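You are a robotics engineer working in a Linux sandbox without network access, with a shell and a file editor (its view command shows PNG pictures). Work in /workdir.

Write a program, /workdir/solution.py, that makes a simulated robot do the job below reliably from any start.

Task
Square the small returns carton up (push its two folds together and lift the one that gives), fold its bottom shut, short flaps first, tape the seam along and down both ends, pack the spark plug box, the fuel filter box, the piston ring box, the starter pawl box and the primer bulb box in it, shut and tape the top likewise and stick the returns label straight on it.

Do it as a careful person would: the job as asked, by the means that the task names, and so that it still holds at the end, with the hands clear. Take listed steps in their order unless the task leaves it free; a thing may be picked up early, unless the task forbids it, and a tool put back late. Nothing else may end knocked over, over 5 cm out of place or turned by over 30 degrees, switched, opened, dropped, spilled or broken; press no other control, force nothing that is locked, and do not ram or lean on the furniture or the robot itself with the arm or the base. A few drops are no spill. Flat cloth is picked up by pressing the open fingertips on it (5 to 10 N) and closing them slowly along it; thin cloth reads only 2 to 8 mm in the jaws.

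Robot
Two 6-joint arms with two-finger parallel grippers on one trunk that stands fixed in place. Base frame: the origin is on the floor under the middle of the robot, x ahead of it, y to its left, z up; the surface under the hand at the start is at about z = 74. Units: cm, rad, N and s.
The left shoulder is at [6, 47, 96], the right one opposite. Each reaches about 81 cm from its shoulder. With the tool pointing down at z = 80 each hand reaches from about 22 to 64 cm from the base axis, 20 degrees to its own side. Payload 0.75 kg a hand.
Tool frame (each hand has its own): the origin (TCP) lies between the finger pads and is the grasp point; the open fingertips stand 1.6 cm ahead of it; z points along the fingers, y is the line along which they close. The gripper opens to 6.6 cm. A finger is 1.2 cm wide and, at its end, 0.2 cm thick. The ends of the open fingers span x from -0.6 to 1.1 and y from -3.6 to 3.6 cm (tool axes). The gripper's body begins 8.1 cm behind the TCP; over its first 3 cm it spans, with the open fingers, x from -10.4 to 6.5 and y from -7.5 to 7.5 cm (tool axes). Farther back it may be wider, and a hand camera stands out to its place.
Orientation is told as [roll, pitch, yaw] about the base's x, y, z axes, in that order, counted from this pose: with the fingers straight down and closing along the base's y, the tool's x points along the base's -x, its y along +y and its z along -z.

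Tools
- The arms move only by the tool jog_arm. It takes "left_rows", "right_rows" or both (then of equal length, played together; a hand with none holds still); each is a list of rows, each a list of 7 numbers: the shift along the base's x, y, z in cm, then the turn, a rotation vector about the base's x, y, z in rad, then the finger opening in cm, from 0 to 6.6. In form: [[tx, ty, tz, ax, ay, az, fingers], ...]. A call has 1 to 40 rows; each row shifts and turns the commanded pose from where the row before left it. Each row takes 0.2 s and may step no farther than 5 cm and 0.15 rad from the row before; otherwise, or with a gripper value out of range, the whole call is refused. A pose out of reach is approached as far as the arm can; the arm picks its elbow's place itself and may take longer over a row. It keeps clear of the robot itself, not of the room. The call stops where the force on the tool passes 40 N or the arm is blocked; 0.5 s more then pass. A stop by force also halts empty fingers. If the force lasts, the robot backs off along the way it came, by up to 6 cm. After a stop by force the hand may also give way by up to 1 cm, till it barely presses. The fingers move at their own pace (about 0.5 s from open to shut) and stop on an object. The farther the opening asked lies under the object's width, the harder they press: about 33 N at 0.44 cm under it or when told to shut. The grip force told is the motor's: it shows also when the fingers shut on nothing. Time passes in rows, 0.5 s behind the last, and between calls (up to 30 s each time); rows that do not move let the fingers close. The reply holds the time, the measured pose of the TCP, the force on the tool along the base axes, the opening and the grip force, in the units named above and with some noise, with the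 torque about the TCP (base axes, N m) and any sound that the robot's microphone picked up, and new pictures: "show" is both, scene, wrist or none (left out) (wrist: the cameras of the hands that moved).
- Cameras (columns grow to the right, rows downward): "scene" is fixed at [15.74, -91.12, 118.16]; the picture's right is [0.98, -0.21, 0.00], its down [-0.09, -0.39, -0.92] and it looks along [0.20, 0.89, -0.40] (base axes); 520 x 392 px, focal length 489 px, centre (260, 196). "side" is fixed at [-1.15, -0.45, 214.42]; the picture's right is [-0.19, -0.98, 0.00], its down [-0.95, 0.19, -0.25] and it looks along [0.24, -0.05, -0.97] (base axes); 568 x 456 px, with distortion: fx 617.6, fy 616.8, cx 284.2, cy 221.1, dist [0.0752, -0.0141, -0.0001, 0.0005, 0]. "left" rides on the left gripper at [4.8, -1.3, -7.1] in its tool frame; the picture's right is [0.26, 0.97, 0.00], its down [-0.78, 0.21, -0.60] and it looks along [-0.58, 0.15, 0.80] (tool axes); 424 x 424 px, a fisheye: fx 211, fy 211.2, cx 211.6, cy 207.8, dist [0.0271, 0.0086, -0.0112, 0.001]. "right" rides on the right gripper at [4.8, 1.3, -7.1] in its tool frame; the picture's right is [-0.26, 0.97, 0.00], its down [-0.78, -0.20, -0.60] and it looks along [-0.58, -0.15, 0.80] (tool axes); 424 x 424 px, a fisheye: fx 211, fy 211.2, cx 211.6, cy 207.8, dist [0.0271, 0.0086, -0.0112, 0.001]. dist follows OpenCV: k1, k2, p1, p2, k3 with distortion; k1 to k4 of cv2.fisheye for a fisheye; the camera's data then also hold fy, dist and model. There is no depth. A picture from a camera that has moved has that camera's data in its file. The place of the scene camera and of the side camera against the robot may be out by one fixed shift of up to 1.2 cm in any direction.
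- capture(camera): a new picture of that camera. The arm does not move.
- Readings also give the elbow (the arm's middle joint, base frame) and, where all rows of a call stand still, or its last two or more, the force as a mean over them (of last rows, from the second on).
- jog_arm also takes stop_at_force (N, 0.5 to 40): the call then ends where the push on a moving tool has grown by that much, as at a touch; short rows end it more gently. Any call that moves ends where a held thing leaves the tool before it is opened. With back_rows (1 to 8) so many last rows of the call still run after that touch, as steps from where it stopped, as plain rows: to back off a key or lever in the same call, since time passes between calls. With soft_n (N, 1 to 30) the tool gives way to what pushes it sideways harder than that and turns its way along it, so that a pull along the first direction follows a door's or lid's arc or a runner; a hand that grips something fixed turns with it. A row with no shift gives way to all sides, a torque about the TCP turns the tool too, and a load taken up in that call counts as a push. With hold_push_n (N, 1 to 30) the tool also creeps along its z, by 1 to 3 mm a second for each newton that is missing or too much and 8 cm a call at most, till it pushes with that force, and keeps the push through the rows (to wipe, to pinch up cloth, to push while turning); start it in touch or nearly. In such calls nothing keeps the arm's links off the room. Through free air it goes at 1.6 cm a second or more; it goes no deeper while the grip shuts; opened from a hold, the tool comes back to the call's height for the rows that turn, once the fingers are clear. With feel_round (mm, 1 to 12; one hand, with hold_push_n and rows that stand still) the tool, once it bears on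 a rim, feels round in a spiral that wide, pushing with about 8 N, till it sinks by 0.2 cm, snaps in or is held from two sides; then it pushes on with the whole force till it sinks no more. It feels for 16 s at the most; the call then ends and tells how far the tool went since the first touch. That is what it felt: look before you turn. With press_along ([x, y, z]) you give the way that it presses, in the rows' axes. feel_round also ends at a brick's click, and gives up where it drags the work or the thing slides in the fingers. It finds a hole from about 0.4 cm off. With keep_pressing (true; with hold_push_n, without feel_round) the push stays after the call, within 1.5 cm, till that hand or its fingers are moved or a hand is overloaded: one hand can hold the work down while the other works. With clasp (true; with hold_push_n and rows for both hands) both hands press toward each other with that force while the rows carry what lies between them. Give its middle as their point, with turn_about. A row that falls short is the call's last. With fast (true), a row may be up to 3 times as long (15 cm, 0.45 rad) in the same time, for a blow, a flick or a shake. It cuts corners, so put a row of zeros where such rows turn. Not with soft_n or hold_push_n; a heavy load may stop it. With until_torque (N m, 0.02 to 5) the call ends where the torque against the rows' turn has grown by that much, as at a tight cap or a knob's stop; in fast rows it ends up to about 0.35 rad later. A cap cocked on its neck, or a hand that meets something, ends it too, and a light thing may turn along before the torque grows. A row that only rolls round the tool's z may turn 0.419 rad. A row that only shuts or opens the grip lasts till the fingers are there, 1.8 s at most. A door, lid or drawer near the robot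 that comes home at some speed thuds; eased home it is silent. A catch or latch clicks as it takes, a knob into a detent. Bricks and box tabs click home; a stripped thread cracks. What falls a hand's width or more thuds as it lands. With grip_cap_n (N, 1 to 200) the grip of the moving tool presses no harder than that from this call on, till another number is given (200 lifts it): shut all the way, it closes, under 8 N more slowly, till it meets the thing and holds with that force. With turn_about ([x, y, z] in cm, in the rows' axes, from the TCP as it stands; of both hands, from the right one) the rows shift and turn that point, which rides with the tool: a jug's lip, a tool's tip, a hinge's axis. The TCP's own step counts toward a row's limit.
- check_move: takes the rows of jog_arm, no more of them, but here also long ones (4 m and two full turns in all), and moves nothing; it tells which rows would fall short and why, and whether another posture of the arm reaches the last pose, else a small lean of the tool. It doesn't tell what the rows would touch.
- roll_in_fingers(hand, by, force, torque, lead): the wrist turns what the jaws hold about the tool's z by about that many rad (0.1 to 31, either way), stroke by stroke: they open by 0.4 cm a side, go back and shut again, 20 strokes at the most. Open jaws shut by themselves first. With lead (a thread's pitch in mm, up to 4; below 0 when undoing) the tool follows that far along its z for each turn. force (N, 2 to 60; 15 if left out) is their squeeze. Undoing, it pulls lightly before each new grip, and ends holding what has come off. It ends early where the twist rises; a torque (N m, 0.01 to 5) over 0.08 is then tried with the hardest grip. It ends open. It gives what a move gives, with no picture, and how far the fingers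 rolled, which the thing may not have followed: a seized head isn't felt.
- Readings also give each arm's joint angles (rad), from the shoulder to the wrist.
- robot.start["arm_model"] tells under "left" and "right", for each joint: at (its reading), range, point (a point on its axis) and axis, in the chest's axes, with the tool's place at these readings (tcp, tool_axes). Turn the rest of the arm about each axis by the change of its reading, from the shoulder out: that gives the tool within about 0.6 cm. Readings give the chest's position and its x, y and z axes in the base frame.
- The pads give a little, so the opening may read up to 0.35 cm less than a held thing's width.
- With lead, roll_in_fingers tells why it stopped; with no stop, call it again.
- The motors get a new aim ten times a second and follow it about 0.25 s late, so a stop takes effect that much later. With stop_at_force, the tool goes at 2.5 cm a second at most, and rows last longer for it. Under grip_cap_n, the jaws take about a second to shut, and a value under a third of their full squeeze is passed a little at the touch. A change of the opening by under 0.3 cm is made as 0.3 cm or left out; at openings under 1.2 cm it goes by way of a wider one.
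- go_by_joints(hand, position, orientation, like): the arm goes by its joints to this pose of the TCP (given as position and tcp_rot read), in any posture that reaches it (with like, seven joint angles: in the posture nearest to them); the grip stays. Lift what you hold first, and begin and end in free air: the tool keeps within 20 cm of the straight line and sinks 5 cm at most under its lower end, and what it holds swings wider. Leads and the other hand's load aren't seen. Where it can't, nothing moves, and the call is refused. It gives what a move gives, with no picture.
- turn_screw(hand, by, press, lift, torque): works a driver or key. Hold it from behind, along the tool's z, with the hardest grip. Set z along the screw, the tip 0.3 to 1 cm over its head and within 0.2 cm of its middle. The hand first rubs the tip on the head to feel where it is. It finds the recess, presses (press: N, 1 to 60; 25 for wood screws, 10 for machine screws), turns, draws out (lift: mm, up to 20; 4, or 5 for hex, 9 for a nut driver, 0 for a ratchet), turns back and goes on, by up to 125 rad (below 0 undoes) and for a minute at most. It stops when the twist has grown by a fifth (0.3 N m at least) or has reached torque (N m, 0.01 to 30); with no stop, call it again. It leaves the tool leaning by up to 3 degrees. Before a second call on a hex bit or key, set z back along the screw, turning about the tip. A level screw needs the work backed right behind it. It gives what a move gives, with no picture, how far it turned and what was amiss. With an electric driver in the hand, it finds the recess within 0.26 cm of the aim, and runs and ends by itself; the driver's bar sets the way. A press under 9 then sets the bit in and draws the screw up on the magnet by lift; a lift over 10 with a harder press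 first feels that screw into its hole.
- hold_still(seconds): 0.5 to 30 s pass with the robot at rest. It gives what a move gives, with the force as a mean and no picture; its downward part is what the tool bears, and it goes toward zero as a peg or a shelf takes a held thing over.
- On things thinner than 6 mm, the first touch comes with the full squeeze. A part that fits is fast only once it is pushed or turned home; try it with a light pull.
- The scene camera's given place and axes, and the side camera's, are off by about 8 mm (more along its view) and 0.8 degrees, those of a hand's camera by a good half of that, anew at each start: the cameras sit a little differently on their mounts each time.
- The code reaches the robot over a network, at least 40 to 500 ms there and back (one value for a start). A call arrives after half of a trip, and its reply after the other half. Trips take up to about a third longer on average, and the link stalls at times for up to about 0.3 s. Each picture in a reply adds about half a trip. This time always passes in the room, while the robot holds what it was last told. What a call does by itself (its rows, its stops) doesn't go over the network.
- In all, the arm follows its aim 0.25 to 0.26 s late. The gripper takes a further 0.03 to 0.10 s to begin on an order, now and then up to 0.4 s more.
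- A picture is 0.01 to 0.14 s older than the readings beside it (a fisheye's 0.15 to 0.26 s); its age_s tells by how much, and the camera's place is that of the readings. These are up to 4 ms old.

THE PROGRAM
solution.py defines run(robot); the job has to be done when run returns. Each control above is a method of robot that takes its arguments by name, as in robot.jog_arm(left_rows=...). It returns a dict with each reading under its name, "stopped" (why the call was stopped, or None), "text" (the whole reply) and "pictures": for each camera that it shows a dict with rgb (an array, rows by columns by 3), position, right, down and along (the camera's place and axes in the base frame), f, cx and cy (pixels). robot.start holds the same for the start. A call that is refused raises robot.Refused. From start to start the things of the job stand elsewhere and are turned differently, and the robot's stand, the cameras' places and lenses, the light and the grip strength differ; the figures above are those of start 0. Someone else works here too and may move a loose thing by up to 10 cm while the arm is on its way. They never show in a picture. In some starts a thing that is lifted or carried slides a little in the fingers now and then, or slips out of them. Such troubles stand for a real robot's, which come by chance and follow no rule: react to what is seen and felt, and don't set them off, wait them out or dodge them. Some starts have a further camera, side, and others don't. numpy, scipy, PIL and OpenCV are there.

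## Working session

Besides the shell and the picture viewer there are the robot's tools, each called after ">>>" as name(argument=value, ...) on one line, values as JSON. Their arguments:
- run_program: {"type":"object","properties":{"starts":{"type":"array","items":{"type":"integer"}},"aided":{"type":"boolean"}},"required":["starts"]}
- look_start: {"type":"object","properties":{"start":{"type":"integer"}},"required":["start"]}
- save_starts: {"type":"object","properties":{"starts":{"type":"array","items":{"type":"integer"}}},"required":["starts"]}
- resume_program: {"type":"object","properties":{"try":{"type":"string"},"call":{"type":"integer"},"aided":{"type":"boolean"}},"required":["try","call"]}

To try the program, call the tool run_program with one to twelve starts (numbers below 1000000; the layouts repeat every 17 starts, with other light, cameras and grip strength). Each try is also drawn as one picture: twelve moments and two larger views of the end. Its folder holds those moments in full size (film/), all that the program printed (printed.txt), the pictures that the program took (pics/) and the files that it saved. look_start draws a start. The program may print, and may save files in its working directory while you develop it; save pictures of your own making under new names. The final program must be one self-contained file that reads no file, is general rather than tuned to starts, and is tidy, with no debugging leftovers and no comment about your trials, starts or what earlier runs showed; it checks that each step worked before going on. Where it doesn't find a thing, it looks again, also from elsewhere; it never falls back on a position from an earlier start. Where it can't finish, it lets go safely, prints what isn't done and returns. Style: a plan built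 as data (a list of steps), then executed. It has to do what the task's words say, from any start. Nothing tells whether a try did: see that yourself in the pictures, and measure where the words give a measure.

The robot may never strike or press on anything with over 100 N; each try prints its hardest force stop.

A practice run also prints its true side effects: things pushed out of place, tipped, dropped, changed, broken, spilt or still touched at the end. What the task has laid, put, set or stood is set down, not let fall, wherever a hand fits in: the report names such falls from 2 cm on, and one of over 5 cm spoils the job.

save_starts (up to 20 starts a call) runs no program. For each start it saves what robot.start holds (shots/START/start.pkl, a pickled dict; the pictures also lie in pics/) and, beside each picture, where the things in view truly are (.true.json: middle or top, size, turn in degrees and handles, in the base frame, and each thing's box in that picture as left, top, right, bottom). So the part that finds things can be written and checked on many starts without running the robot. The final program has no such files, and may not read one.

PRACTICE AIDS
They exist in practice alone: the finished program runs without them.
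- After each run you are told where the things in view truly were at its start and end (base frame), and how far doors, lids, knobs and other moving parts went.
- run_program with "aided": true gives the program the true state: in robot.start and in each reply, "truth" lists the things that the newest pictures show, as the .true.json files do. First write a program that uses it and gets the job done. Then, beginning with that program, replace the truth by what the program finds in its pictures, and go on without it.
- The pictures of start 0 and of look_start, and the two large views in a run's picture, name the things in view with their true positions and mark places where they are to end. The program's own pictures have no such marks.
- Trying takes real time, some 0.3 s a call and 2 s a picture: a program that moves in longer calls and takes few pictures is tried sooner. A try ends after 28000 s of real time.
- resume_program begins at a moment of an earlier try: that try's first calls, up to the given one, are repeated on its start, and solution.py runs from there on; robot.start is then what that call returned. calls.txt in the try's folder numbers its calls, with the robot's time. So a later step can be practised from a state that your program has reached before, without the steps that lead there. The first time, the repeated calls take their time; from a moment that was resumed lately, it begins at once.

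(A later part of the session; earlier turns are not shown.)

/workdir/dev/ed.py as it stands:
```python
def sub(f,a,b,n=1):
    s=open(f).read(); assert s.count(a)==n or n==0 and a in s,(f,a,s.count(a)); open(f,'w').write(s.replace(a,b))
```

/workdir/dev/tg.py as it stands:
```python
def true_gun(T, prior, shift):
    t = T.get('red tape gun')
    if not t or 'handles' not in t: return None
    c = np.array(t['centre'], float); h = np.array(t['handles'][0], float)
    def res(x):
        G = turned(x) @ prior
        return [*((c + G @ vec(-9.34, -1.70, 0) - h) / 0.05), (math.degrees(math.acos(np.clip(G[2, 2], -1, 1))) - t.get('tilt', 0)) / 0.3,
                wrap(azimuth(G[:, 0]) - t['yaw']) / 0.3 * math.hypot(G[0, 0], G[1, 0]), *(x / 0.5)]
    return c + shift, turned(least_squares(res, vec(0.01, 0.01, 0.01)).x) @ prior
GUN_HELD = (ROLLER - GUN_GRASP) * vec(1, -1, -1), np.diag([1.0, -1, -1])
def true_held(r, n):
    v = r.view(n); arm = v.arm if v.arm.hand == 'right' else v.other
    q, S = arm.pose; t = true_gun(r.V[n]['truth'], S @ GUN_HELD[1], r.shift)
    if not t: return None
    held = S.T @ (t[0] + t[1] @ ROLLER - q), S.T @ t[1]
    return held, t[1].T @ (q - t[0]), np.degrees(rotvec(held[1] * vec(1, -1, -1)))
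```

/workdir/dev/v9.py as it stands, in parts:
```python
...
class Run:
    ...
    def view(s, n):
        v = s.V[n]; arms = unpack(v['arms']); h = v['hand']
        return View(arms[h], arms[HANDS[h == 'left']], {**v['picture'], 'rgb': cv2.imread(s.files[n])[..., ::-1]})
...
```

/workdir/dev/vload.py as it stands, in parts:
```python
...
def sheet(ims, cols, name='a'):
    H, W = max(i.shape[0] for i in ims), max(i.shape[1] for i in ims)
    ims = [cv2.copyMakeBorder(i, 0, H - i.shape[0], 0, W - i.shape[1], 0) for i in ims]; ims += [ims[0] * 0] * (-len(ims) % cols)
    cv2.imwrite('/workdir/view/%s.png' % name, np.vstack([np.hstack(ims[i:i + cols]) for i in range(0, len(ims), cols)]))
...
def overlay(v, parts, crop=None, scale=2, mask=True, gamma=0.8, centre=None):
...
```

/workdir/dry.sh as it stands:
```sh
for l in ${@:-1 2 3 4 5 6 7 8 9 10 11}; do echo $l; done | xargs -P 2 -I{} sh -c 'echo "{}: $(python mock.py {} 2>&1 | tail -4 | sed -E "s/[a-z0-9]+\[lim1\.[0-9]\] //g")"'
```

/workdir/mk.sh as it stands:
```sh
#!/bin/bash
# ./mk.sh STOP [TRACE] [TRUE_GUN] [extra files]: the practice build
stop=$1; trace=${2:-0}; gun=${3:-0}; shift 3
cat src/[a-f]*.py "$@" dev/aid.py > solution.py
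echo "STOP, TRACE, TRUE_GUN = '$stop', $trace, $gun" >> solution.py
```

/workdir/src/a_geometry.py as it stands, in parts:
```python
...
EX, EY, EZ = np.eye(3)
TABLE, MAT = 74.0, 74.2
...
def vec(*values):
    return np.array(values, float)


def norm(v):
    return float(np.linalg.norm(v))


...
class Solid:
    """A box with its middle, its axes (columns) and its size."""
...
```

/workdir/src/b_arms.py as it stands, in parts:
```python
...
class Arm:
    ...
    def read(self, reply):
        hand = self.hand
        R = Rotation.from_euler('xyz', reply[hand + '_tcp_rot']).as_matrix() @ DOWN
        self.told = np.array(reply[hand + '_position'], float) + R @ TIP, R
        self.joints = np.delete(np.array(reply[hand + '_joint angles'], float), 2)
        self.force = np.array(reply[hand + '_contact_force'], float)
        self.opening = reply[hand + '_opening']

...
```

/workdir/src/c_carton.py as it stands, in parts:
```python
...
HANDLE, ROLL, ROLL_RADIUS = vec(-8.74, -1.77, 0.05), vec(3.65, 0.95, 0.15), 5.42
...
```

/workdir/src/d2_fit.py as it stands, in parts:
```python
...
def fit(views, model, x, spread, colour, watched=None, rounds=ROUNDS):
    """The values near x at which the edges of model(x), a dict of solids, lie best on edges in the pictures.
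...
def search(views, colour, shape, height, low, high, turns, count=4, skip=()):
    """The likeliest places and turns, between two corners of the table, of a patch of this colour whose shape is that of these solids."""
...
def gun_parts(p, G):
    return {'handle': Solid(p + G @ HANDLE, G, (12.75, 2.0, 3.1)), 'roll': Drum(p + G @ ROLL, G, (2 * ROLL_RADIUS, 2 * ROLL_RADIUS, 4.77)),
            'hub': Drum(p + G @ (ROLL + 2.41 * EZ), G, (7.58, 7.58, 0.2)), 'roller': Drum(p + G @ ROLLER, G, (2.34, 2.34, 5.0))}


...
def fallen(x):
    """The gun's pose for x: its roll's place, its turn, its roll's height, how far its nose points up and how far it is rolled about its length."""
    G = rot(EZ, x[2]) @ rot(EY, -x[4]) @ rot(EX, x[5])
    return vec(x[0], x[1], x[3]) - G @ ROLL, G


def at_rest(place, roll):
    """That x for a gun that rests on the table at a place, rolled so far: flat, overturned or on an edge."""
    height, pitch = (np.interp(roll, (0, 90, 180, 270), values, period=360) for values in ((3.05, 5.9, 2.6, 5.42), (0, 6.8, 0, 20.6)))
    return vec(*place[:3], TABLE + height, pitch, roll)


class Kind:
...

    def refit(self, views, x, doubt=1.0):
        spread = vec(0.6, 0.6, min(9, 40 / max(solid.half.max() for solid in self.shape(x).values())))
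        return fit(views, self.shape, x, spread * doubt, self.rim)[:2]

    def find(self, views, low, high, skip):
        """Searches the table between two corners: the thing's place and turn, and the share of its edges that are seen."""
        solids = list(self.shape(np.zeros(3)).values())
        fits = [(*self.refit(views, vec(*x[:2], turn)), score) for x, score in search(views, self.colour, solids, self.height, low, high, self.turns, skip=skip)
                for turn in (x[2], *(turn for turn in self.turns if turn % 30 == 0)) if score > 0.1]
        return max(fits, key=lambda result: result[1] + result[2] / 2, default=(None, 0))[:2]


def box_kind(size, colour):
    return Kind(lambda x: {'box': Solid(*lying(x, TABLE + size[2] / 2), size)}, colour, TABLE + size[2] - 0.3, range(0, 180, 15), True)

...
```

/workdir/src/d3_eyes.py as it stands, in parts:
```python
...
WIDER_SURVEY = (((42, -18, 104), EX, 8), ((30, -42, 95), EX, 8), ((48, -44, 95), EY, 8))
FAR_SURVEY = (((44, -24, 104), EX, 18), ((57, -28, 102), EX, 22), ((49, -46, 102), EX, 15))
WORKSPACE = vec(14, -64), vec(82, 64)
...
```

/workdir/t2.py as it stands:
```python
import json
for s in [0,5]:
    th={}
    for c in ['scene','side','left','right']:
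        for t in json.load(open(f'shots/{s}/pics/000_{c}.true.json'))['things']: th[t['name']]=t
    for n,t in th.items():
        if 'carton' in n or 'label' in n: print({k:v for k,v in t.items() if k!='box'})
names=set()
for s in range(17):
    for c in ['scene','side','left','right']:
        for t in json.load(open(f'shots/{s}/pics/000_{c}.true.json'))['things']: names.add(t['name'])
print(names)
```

```bash
cd /workdir && cat dev/vload.py && cat > dev/t4.py <<'EOF'
exec(open('/workdir/dev/v9.py').read()); exec(open('/workdir/dev/tg.py').read())
import sys
def true_rest(t, shift):
    out = []; c = np.array(t['centre'], float)
    for roll in range(0, 360, 45):
        G = true_gun({'red tape gun':t}, fallen(at_rest((0, 0, t['yaw']), roll))[1], shift)[1]; e = Rotation.from_matrix(G).as_euler('ZYX', degrees=True); m = c + shift + G @ ROLL
        out.append((norm(c + G @ vec(-9.34, -1.7, 0) - t['handles'][0]) + abs(math.degrees(math.acos(np.clip(G[2, 2], -1, 1))) - t['tilt']) / 10, roll, vec(m[0], m[1], e[0], m[2], -e[1], e[2])))
    return min(out)[2]
np.set_printoptions(precision=1)
ims=[]
for a in sys.argv[1:]:
    run,st,k=map(int,a.split(':')); r=Run(run,st); l=[l for l in r.looks if l['kind']=='fallen'][k]
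    T=true_rest(l['raw'],r.shift); print(T)
    ims+=[overlay(r.view(n),gun_parts(*fallen(T)),scale=1,mask=False) for n in l['views'][:3]]
sheet(ims,3)
EOF
python dev/t4.py 64:34:0 64:34:1 65:34:0
```

```text
import pickle, glob, time, sys, os
for _f in ['a_geometry', 'b_arms', 'c_carton'] + [os.path.basename(f)[:-3] for f in sorted(glob.glob('/workdir/src/d[12]_*.py'))]: exec(compile(open('/workdir/src/%s.py' % _f).read(), _f, 'exec'))
np.set_printoptions(precision=2, suppress=True, linewidth=200)
def arm_of(s, h, cal=None):
    a = object.__new__(Arm); a.hand = h; a.joints = s['joints'][h]; a.told = s['told'][h]; a.opening = s['opening'][h]
    a.calibrate(cal[h] if cal else FLAWS * 0); return a
def shots(start): return pickle.load(open(glob.glob('/workdir/runs/05[789]_start%d/shots.pkl' % start)[0], 'rb'))
def bgr(v, gamma=1): return np.uint8(255 * np.clip((np.exp(v.tone) - 10) / 255, 0, 1) ** gamma)[..., ::-1].copy()
def sheet(ims, cols, name='a'):
    H, W = max(i.shape[0] for i in ims), max(i.shape[1] for i in ims)
    ims = [cv2.copyMakeBorder(i, 0, H - i.shape[0], 0, W - i.shape[1], 0) for i in ims]; ims += [ims[0] * 0] * (-len(ims) % cols)
    cv2.imwrite('/workdir/view/%s.png' % name, np.vstack([np.hstack(ims[i:i + cols]) for i in range(0, len(ims), cols)]))
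def view_of(s, cal):
    return View(arm_of(s, s['hand'], cal), arm_of(s, [h for h in HANDS if h != s['hand']][0], cal), s['picture'])
def overlay(v, parts, crop=None, scale=2, mask=True, gamma=0.8, centre=None):
    im = bgr(v, gamma)
    if mask: im[(v.clear < .5) & ((np.indices(v.clear.shape).sum(0) % 4) == 0)] = (255, 0, 255)
    im = cv2.resize(im, None, fx=scale, fy=scale, interpolation=cv2.INTER_CUBIC)
    if parts:
        px = v.project(seen_marks(v, parts, list(parts))[0](parts))
        for p in px: cv2.circle(im, tuple(np.rint((p + .5) * scale - .5).astype(int)), 1 if scale > 1.4 else 0, (255, 255, 0), -1)
    if crop:
        c = (v.project(np.mean([p.p for p in parts.values()], 0) if centre is None else centre) * scale).astype(int); n = int(crop * scale); c = np.clip(c - n // 2, 0, len(im) - n); im = im[c[1]:c[1] + n, c[0]:c[0] + n]
    return im
[  61.3  -46.6  144.7   76.8    3.9 -179. ]
[ 56.9 -40.2  24.3  79.3  20.6 -90. ]
[ 51.5 -23.4 132.3  78.1   2.8 161.2]
```

View /workdir/view/a.png

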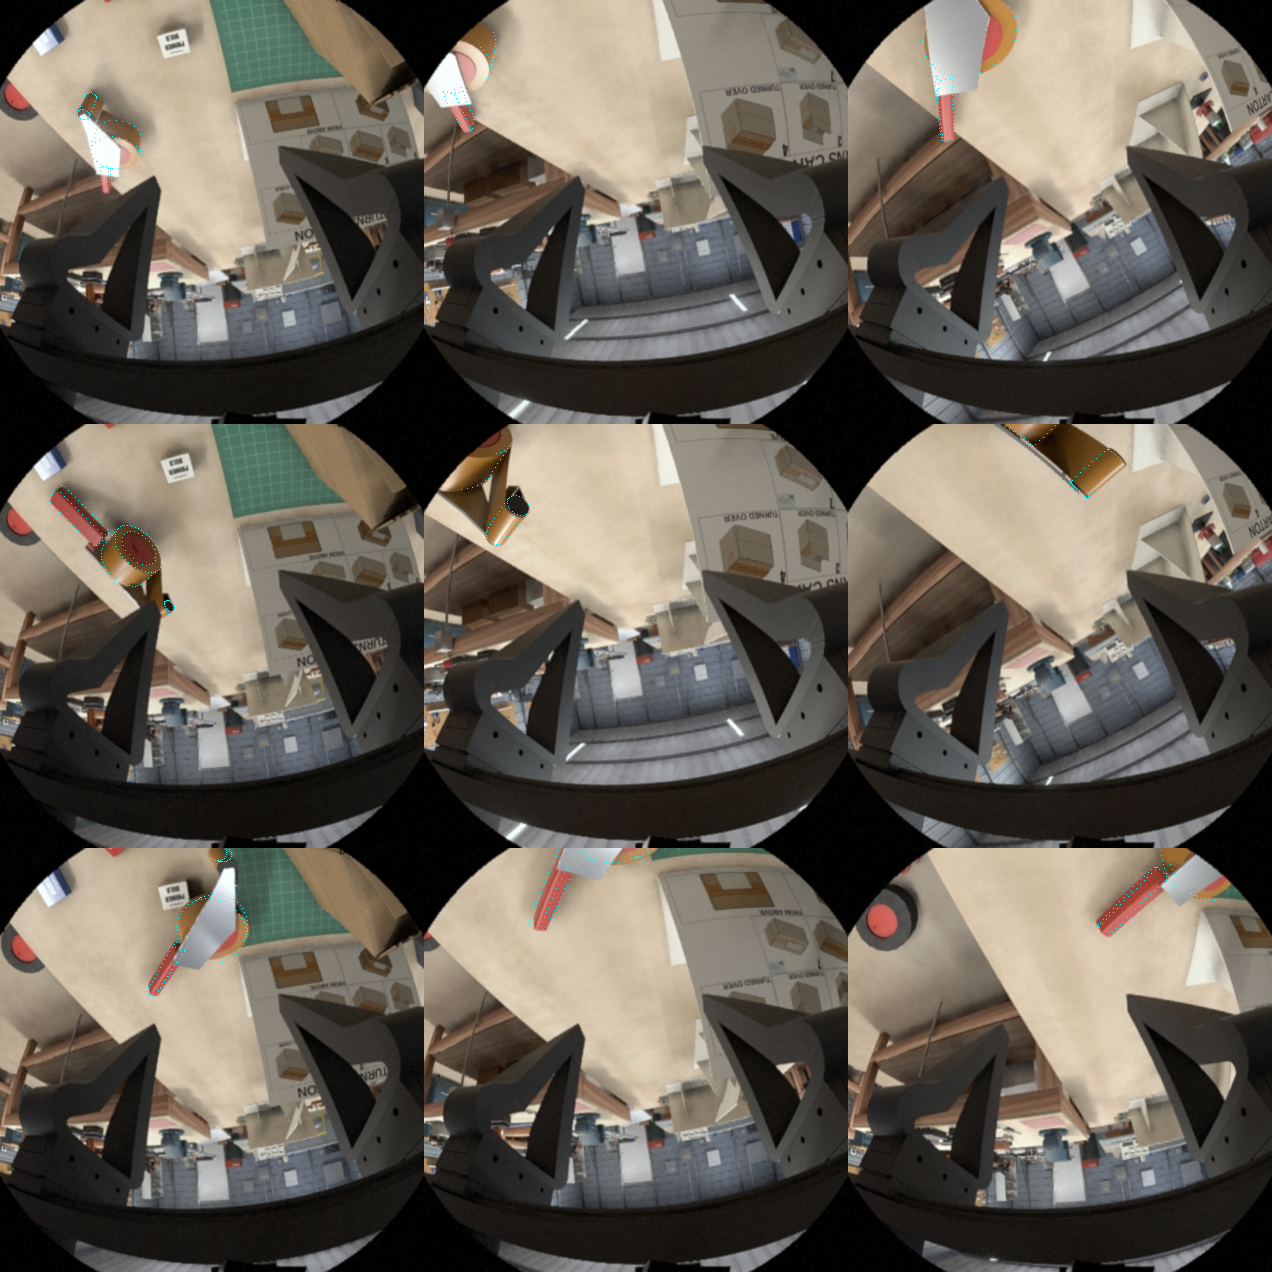

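```bash
cd /workdir && cat dev/ed.py && python - <<'EOF'
exec(open('dev/ed.py').read())
sub('src/d2_fit.py', '''    def refit(self, views, x, doubt=1.0):
        return fit(views, self.shape, x, doubt * vec(0.8, 0.8, 4, 0.5, 4, 8), is_gun, ['handle', 'roll', 'hub', 'roller'], (1, 0.5, 0.25, 0.1))[:2]

    def find(self, views, low, high, skip):
        fits, bar = [], [Solid(np.zeros(3), np.eye(3), (12, 2.6, 3))]
        for (*middle, turn), score in search(views, is_red, bar, TABLE + 3, low, high, range(0, 180, 6), 3, skip):
            for turn, roll in itertools.product((turn, turn + 180), range(0, 360, 30) if score > 0.1 else ()):
                x = at_rest((0, 0, turn), roll)
                x[:2] = middle + (fallen(x)[1] @ (ROLL - HANDLE))[:2]
                fits.append(self.refit(views, x))
            if any(support > 0.42 for _, support in fits):
                break
        return self.refit(views, max(fits, key=lambda result: result[1])[0], 0.6) if fits else (None, 0)
''', '''    def fit(self, views, x, doubt=1.0):
        return fit(views, self.shape, x, doubt * vec(0.8, 0.8, 4, 0.5, 4, 8), is_gun, ['handle', 'roll', 'hub', 'roller'], (1, 0.5, 0.25, 0.1))

    def refit(self, views, x, doubt=1.0):
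        return self.fit(views, x, doubt)[:2]

    def find(self, views, low, high, skip):
        fits, bar = [], [Solid(np.zeros(3), np.eye(3), (12, 2.6, 3))]
        for (*middle, turn), score in search(views, is_red, bar, TABLE + 3, low, high, range(0, 180, 6), 3, skip):
            for turn, roll in itertools.product((turn, turn + 180), range(0, 360, 30) if score > 0.1 else ()):
                x = at_rest((0, 0, turn), roll)
                x[:2] = middle + (fallen(x)[1] @ (ROLL - HANDLE))[:2]
                fits.append(self.fit(views, x))
                if DEBUG: print(score, x.round(), fits[-1][0].round(), fits[-1][1:], (fits[-1][1] - 0.15) * fits[-1][2])
        explained = lambda result: (result[1] - 0.15) * result[2]
        fits = [self.fit(views, x, 0.7) for x, _, _ in sorted(fits, key=explained)[-4:]]
        return max(fits, key=explained, default=(None, 0))[:2]
DEBUG = False
''')
EOF
python dev/t2.py 64:34 65:34:0
```

```text
def sub(f,a,b,n=1):
    s=open(f).read(); assert s.count(a)==n or n==0 and a in s,(f,a,s.count(a)); open(f,'w').write(s.replace(a,b))
34 0 [  61.  -47.  145.   77.    4. -179.] 0.39 [ 0.1  0.1 -0.2  0.2 -0.7 -4.4] true 0.39 5s
34 1 [ 57. -40.  24.  79.  21. -90.] 0.45 [-23.  -10.3 163.4  -0.4 -19.5 124.3] true 0.50 5s
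34 2 [ 57. -40.  25.  79.  21. -90.] 0.69 [-25.3  -4.2 170.3  -1.3 -29.2 -77.4] true 0.51 5s
34 3 [ 57. -40.  25.  79.  21. -90.] 0.23 [ 1.2 -1.2 -9.6 -0.9 -7.5 47.9] true 0.50 5s
34 0 [ 51. -23. 132.  78.   3. 161.] 0.58 [ 0.1 -0.1  0.3 -0.5  6.  34.5] true 0.31 7s
```

```bash
cd /workdir && sed -i 's/^DEBUG = False/DEBUG = True/' src/d2_fit.py && python dev/t2.py 64:34:2 | cut -c1-150 | awk 'NR<=24 || NR>48' | head -30; python dev/t2.py 65:34:0 | cut -c1-150 | head -24
```

```text
0.8285191813675377 [ 58. -42.   6.  77.   0.   0.] [ 57. -41.   7.  78.  -1.  -9.] (0.17826223373413086, 327) 9.241750431060792
0.8285191813675377 [ 58. -42.   6.  78.   2.  30.] [ 58. -42.   9.  78.   5.  24.] (0.17323754727840424, 334) 7.761340790987017
0.8285191813675377 [ 58. -43.   6.  79.   5.  60.] [ 58. -44.   5.  79.  -0.  56.] (0.1471460461616516, 277) -0.7905452132225022
0.8285191813675377 [ 58. -45.   6.  80.   7.  90.] [ 58. -44.  13.  80.   4.  97.] (0.21106435358524323, 234) 14.289058738946917
0.8285191813675377 [ 58. -46.   6.  79.   5. 120.] [ 58. -46.   7.  79.  -0.  99.] (0.15035387873649597, 247) 0.08740804791450638
0.8285191813675377 [ 59. -47.   6.  78.   2. 150.] [ 58. -47.   7.  78.  -2. 147.] (0.18646955490112305, 193) 7.038624095916749
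0.8285191813675377 [ 59. -47.   6.  77.   0. 180.] [ 58. -47.   7.  77.  -4. 171.] (0.16927842795848846, 182) 3.5086738884449016
0.8285191813675377 [ 59. -47.   6.  78.   7. 210.] [ 58. -48.   0.  77.   9. 218.] (0.11908100545406342, 213) -6.585745838284491
0.8285191813675377 [ 59. -46.   6.  78.  14. 240.] [ 58. -45.  12.  78.  11. 230.] (0.21410192549228668, 275) 17.628029510378838
0.8285191813675377 [ 58. -45.   6.  79.  21. 270.] [ 58. -46.   6.  79.  23. 269.] (0.08728625625371933, 314) -19.69211553633213
0.8285191813675377 [ 58. -43.   6.  79.  14. 300.] [ 58. -43.  10.  79.  18. 299.] (0.1321943998336792, 333) -5.929264855384825
0.8285191813675377 [ 58. -42.   6.  78.   7. 330.] [ 58. -41.   9.  78.   4. 328.] (0.20177702605724335, 329) 17.034641572833063
0.8285191813675377 [ 34. -50. 186.  77.   0.   0.] [ 34. -50. 192.  78.  -3.  10.] (0.3812677264213562, 75) 17.345079481601715
0.8285191813675377 [ 34. -50. 186.  78.   2.  30.] [ 34. -50. 188.  79.   1.  33.] (0.40434762835502625, 82) 20.85650552511215
0.8285191813675377 [ 34. -49. 186.  79.   5.  60.] [ 34. -49. 187.  79.   2.  82.] (0.3777908384799957, 80) 18.223267078399658
0.8285191813675377 [ 34. -47. 186.  80.   7.  90.] [ 34. -48. 187.  80.   3.  80.] (0.4083922505378723, 83) 21.4465567946434
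0.8285191813675377 [ 34. -46. 186.  79.   5. 120.] [ 33. -46. 191.  79.  -0. 121.] (0.3832138180732727, 73) 17.024608719348908
0.8285191813675377 [ 33. -45. 186.  78.   2. 150.] [ 33. -46. 189.  79.  -0. 130.] (0.37373384833335876, 78) 17.451240170001984
0.8285191813675377 [ 33. -45. 186.  77.   0. 180.] [ 32. -44. 192.  78.  -4. 190.] (0.6147488355636597, 50) 23.237441778182983
0.8285191813675377 [ 33. -45. 186.  78.   7. 210.] [ 32. -45. 187.  78.   2. 215.] (0.7564404010772705, 29) 17.586771631240843
0.8285191813675377 [ 33. -46. 186.  78.  14. 240.] [ 33. -44. 183.  78.   7. 219.] (0.7087604999542236, 41) 22.909180498123167
0.8285191813675377 [ 34. -47. 186.  79.  21. 270.] [ 33. -45. 179.  78.  15. 263.] (0.4744645953178406, 62) 20.116804909706115
0.8285191813675377 [ 34. -49. 186.  79.  14. 300.] [ 33. -47. 184.  79.   9. 305.] (0.4002706706523895, 54) 13.514616215229033
0.8285191813675377 [ 34. -50. 186.  78.   7. 330.] [ 33. -48. 185.  77.   5. 309.] (0.3785480856895447, 79) 18.05529876947403
0.5429638751663904 [ 43. -41. 174.  77.   0.   0.] [ 42. -41. 176.  77.  -1.  -2.] (0.10605929791927338, 168) -7.382037949562072
0.5429638751663904 [ 43. -40. 174.  78.   2.  30.] [ 42. -41. 170.  78.  -0.  34.] (0.11355182528495789, 169) -6.159741526842116
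0.5429638751663904 [ 43. -39. 174.  79.   5.  60.] [ 43. -40. 179.  79.   6.  60.] (0.09851716458797455, 153) -7.876873818039893
0.5429638751663904 [ 43. -38. 174.  80.   7.  90.] [ 43. -38. 176.  80.  10.  92.] (0.09359747916460037, 149) -8.403975604474544
0.5429638751663904 [ 43. -36. 174.  79.   5. 120.] [ 43. -37. 168.  79.   4. 115.] (0.07675877213478088, 133) -9.741083306074142
0.5429638751663904 [ 43. -36. 174.  78.   2. 150.] [ 43. -37. 168.  78.   4. 150.] (0.09706151485443115, 106) -5.611479425430297
0.8288873587105867 [ 48. -27. 132.  77.   0.   0.] [ 48. -26. 130.  78.   3.  12.] (0.2625231146812439, 349) 39.27056702375412
0.8288873587105867 [ 48. -27. 132.  78.   2.  30.] [ 48. -27. 131.  79.   6.  14.] (0.2716417908668518, 355) 43.18283575773239
0.8288873587105867 [ 49. -27. 132.  79.   5.  60.] [ 49. -26. 133.  79.   5.  55.] (0.15391653776168823, 360) 1.4099535942077657
0.8288873587105867 [ 50. -26. 132.  80.   7.  90.] [ 50. -25. 129.  80.   5.  79.] (0.20694373548030853, 329) 18.73448897302151
0.8288873587105867 [ 51. -25. 132.  79.   5. 120.] [ 51. -24. 132.  79.   3. 119.] (0.25633862614631653, 275) 29.243122190237045
0.8288873587105867 [ 52. -24. 132.  78.   2. 150.] [ 52. -24. 131.  78.   4. 152.] (0.34773460030555725, 254) 50.22458847761154
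0.8288873587105867 [ 52. -24. 132.  77.   0. 180.] [ 52. -24. 132.  77.   7. 195.] (0.540666937828064, 270) 105.48007321357727
0.8288873587105867 [ 52. -24. 132.  78.   7. 210.] [ 52. -24. 133.  78.   9. 195.] (0.5816594958305359, 270) 116.54806387424469
0.8288873587105867 [ 51. -25. 132.  78.  14. 240.] [ 50. -24. 132.  78.  11. 234.] (0.21087831258773804, 321) 19.54193834066391
0.8288873587105867 [ 50. -26. 132.  79.  21. 270.] [ 50. -26. 134.  79.  27. 268.] (0.18967190384864807, 361) 14.321557289361955
0.8288873587105867 [ 49. -26. 132.  79.  14. 300.] [ 48. -27. 132.  79.  13. 306.] (0.20509852468967438, 373) 20.551749709248543
0.8288873587105867 [ 48. -27. 132.  78.   7. 330.] [ 48. -28. 133.  77.  13. 335.] (0.20411226153373718, 358) 19.372189629077912
0.8288873587105867 [ 69. -42. 312.  77.   0.   0.] [ 68. -42. 308.  76.   1. -10.] (0.15905578434467316, 493) 4.464501681923869
0.8288873587105867 [ 68. -42. 312.  78.   2.  30.] [ 67. -43. 308.  78.   1.  39.] (0.1232624351978302, 484) -12.940981364250181
0.8288873587105867 [ 67. -43. 312.  79.   5.  60.] [ 67. -43. 310.  79.   1.  59.] (0.14731766283512115, 440) -1.1802283525466895
0.8288873587105867 [ 66. -44. 312.  80.   7.  90.] [ 65. -44. 310.  80.   4.  99.] (0.1511288434267044, 394) 0.44476431012153844
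0.8288873587105867 [ 65. -45. 312.  79.   5. 120.] [ 65. -44. 310.  79.   3. 113.] (0.16298995912075043, 349) 4.533495733141901
0.8288873587105867 [ 65. -46. 312.  78.   2. 150.] [ 64. -45. 310.  77.  -0. 165.] (0.24921883642673492, 294) 29.17033790946007
0.8288873587105867 [ 65. -46. 312.  77.   0. 180.] [ 64. -45. 310.  76.  -3. 167.] (0.26652756333351135, 298) 34.72521387338639
0.8288873587105867 [ 65. -46. 312.  78.   7. 210.] [ 65. -46. 312.  77.   7. 216.] (0.14880622923374176, 330) -0.3939443528652173
0.8288873587105867 [ 66. -45. 312.  78.  14. 240.] [ 65. -46. 311.  79.  12. 236.] (0.0985364243388176, 374) -19.247377297282217
0.8288873587105867 [ 67. -44. 312.  79.  21. 270.] [ 66. -44. 309.  79.  20. 275.] (0.10387323796749115, 416) -19.18873300552368
0.8288873587105867 [ 68. -43. 312.  79.  14. 300.] [ 68. -43. 312.  79.  17. 312.] (0.08017199486494064, 499) -34.84417456239461
0.8288873587105867 [ 69. -42. 312.  78.   7. 330.] [ 68. -42. 311.  77.   8. 344.] (0.13070756196975708, 483) -9.318247568607328
```

```bash
cd /workdir && python - <<'EOF'
exec(open('dev/ed.py').read())
sub('src/d2_fit.py', '''            for turn, roll in itertools.product((turn, turn + 180), range(0, 360, 30) if score > 0.1 else ()):
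                x = at_rest((0, 0, turn), roll)
                x[:2] = middle + (fallen(x)[1] @ (ROLL - HANDLE))[:2]
                fits.append(self.fit(views, x))
                if DEBUG: print(score, x.round(), fits[-1][0].round(), fits[-1][1:], (fits[-1][1] - 0.15) * fits[-1][2])
''', '''            for more, roll in itertools.product((0, -15, 15, 180, 165, 195), range(0, 360, 30) if score > 0.25 else ()):
                x = at_rest((0, 0, turn + more), roll)
                x[:2] = middle + (fallen(x)[1] @ (ROLL - HANDLE))[:2]
                fits.append(self.fit(views, x))
''')
sub('src/d2_fit.py', 'DEBUG = True\n', '')
sub('src/d2_fit.py', 'range(0, 180, 6), 3, skip)', 'range(0, 180, 6), 2, skip)')
sub('src/d3_eyes.py', "FAR_SURVEY = (((44, -24, 104), EX, 18), ((57, -28, 102), EX, 22), ((49, -46, 102), EX, 15))", "FAR_SURVEY = (((44, -24, 104), EX, 18), ((50, -35, 106), EX, 8), ((41, -44, 103), EX, 12))")
EOF
python dev/t2.py 64:34 65:34:0
```

```text
34 0 [  61.  -47.  145.   77.    4. -179.] 0.38 [ 0.1  0.  -0.1  0.2 -0.5 -4.1] true 0.39 10s
34 1 [ 57. -40.  24.  79.  21. -90.] 0.49 [ 0.1 -0.   1.   0.2  0.8  0.2] true 0.50 9s
34 2 [ 57. -40.  25.  79.  21. -90.] 0.51 [ 0.1 -0.   0.5  0.2  0.6  0.5] true 0.51 9s
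34 3 [ 57. -40.  25.  79.  21. -90.] 0.51 [ 0.1 -0.1  0.6  0.2  0.6  0. ] true 0.50 10s
34 0 [ 51. -23. 132.  78.   3. 161.] 0.58 [ 0.1 -0.1  0.3 -0.5  6.  34.5] true 0.31 14s
```

```bash
cd /workdir && sh dry.sh 1 2 && ./mk.sh tape1 0 1 dev/drop.py
```

```text
2: Trying to drop: not recovered.
open[spark0.6; prime0.6] 
GAVE UP tape1 #100: || reared; unseen; F the tape gun is not to be seen on the ta; unseen; F the tape gun is not to be seen on the ta; unseen; F the tape gun is not to be seen on the ta END tape1 #102 t323
1: Trying to drop: not recovered.
open[tape 1.0; spark0.6; prime1.0] stand[spark0.6] 
GAVE UP tape1 #101: || rear; unseen; F the tape gun is not to be seen on the ta; unseen; F the tape gun is not to be seen on the ta; unseen; F the tape gun is not to be seen on the ta END tape1 #103 t326
```

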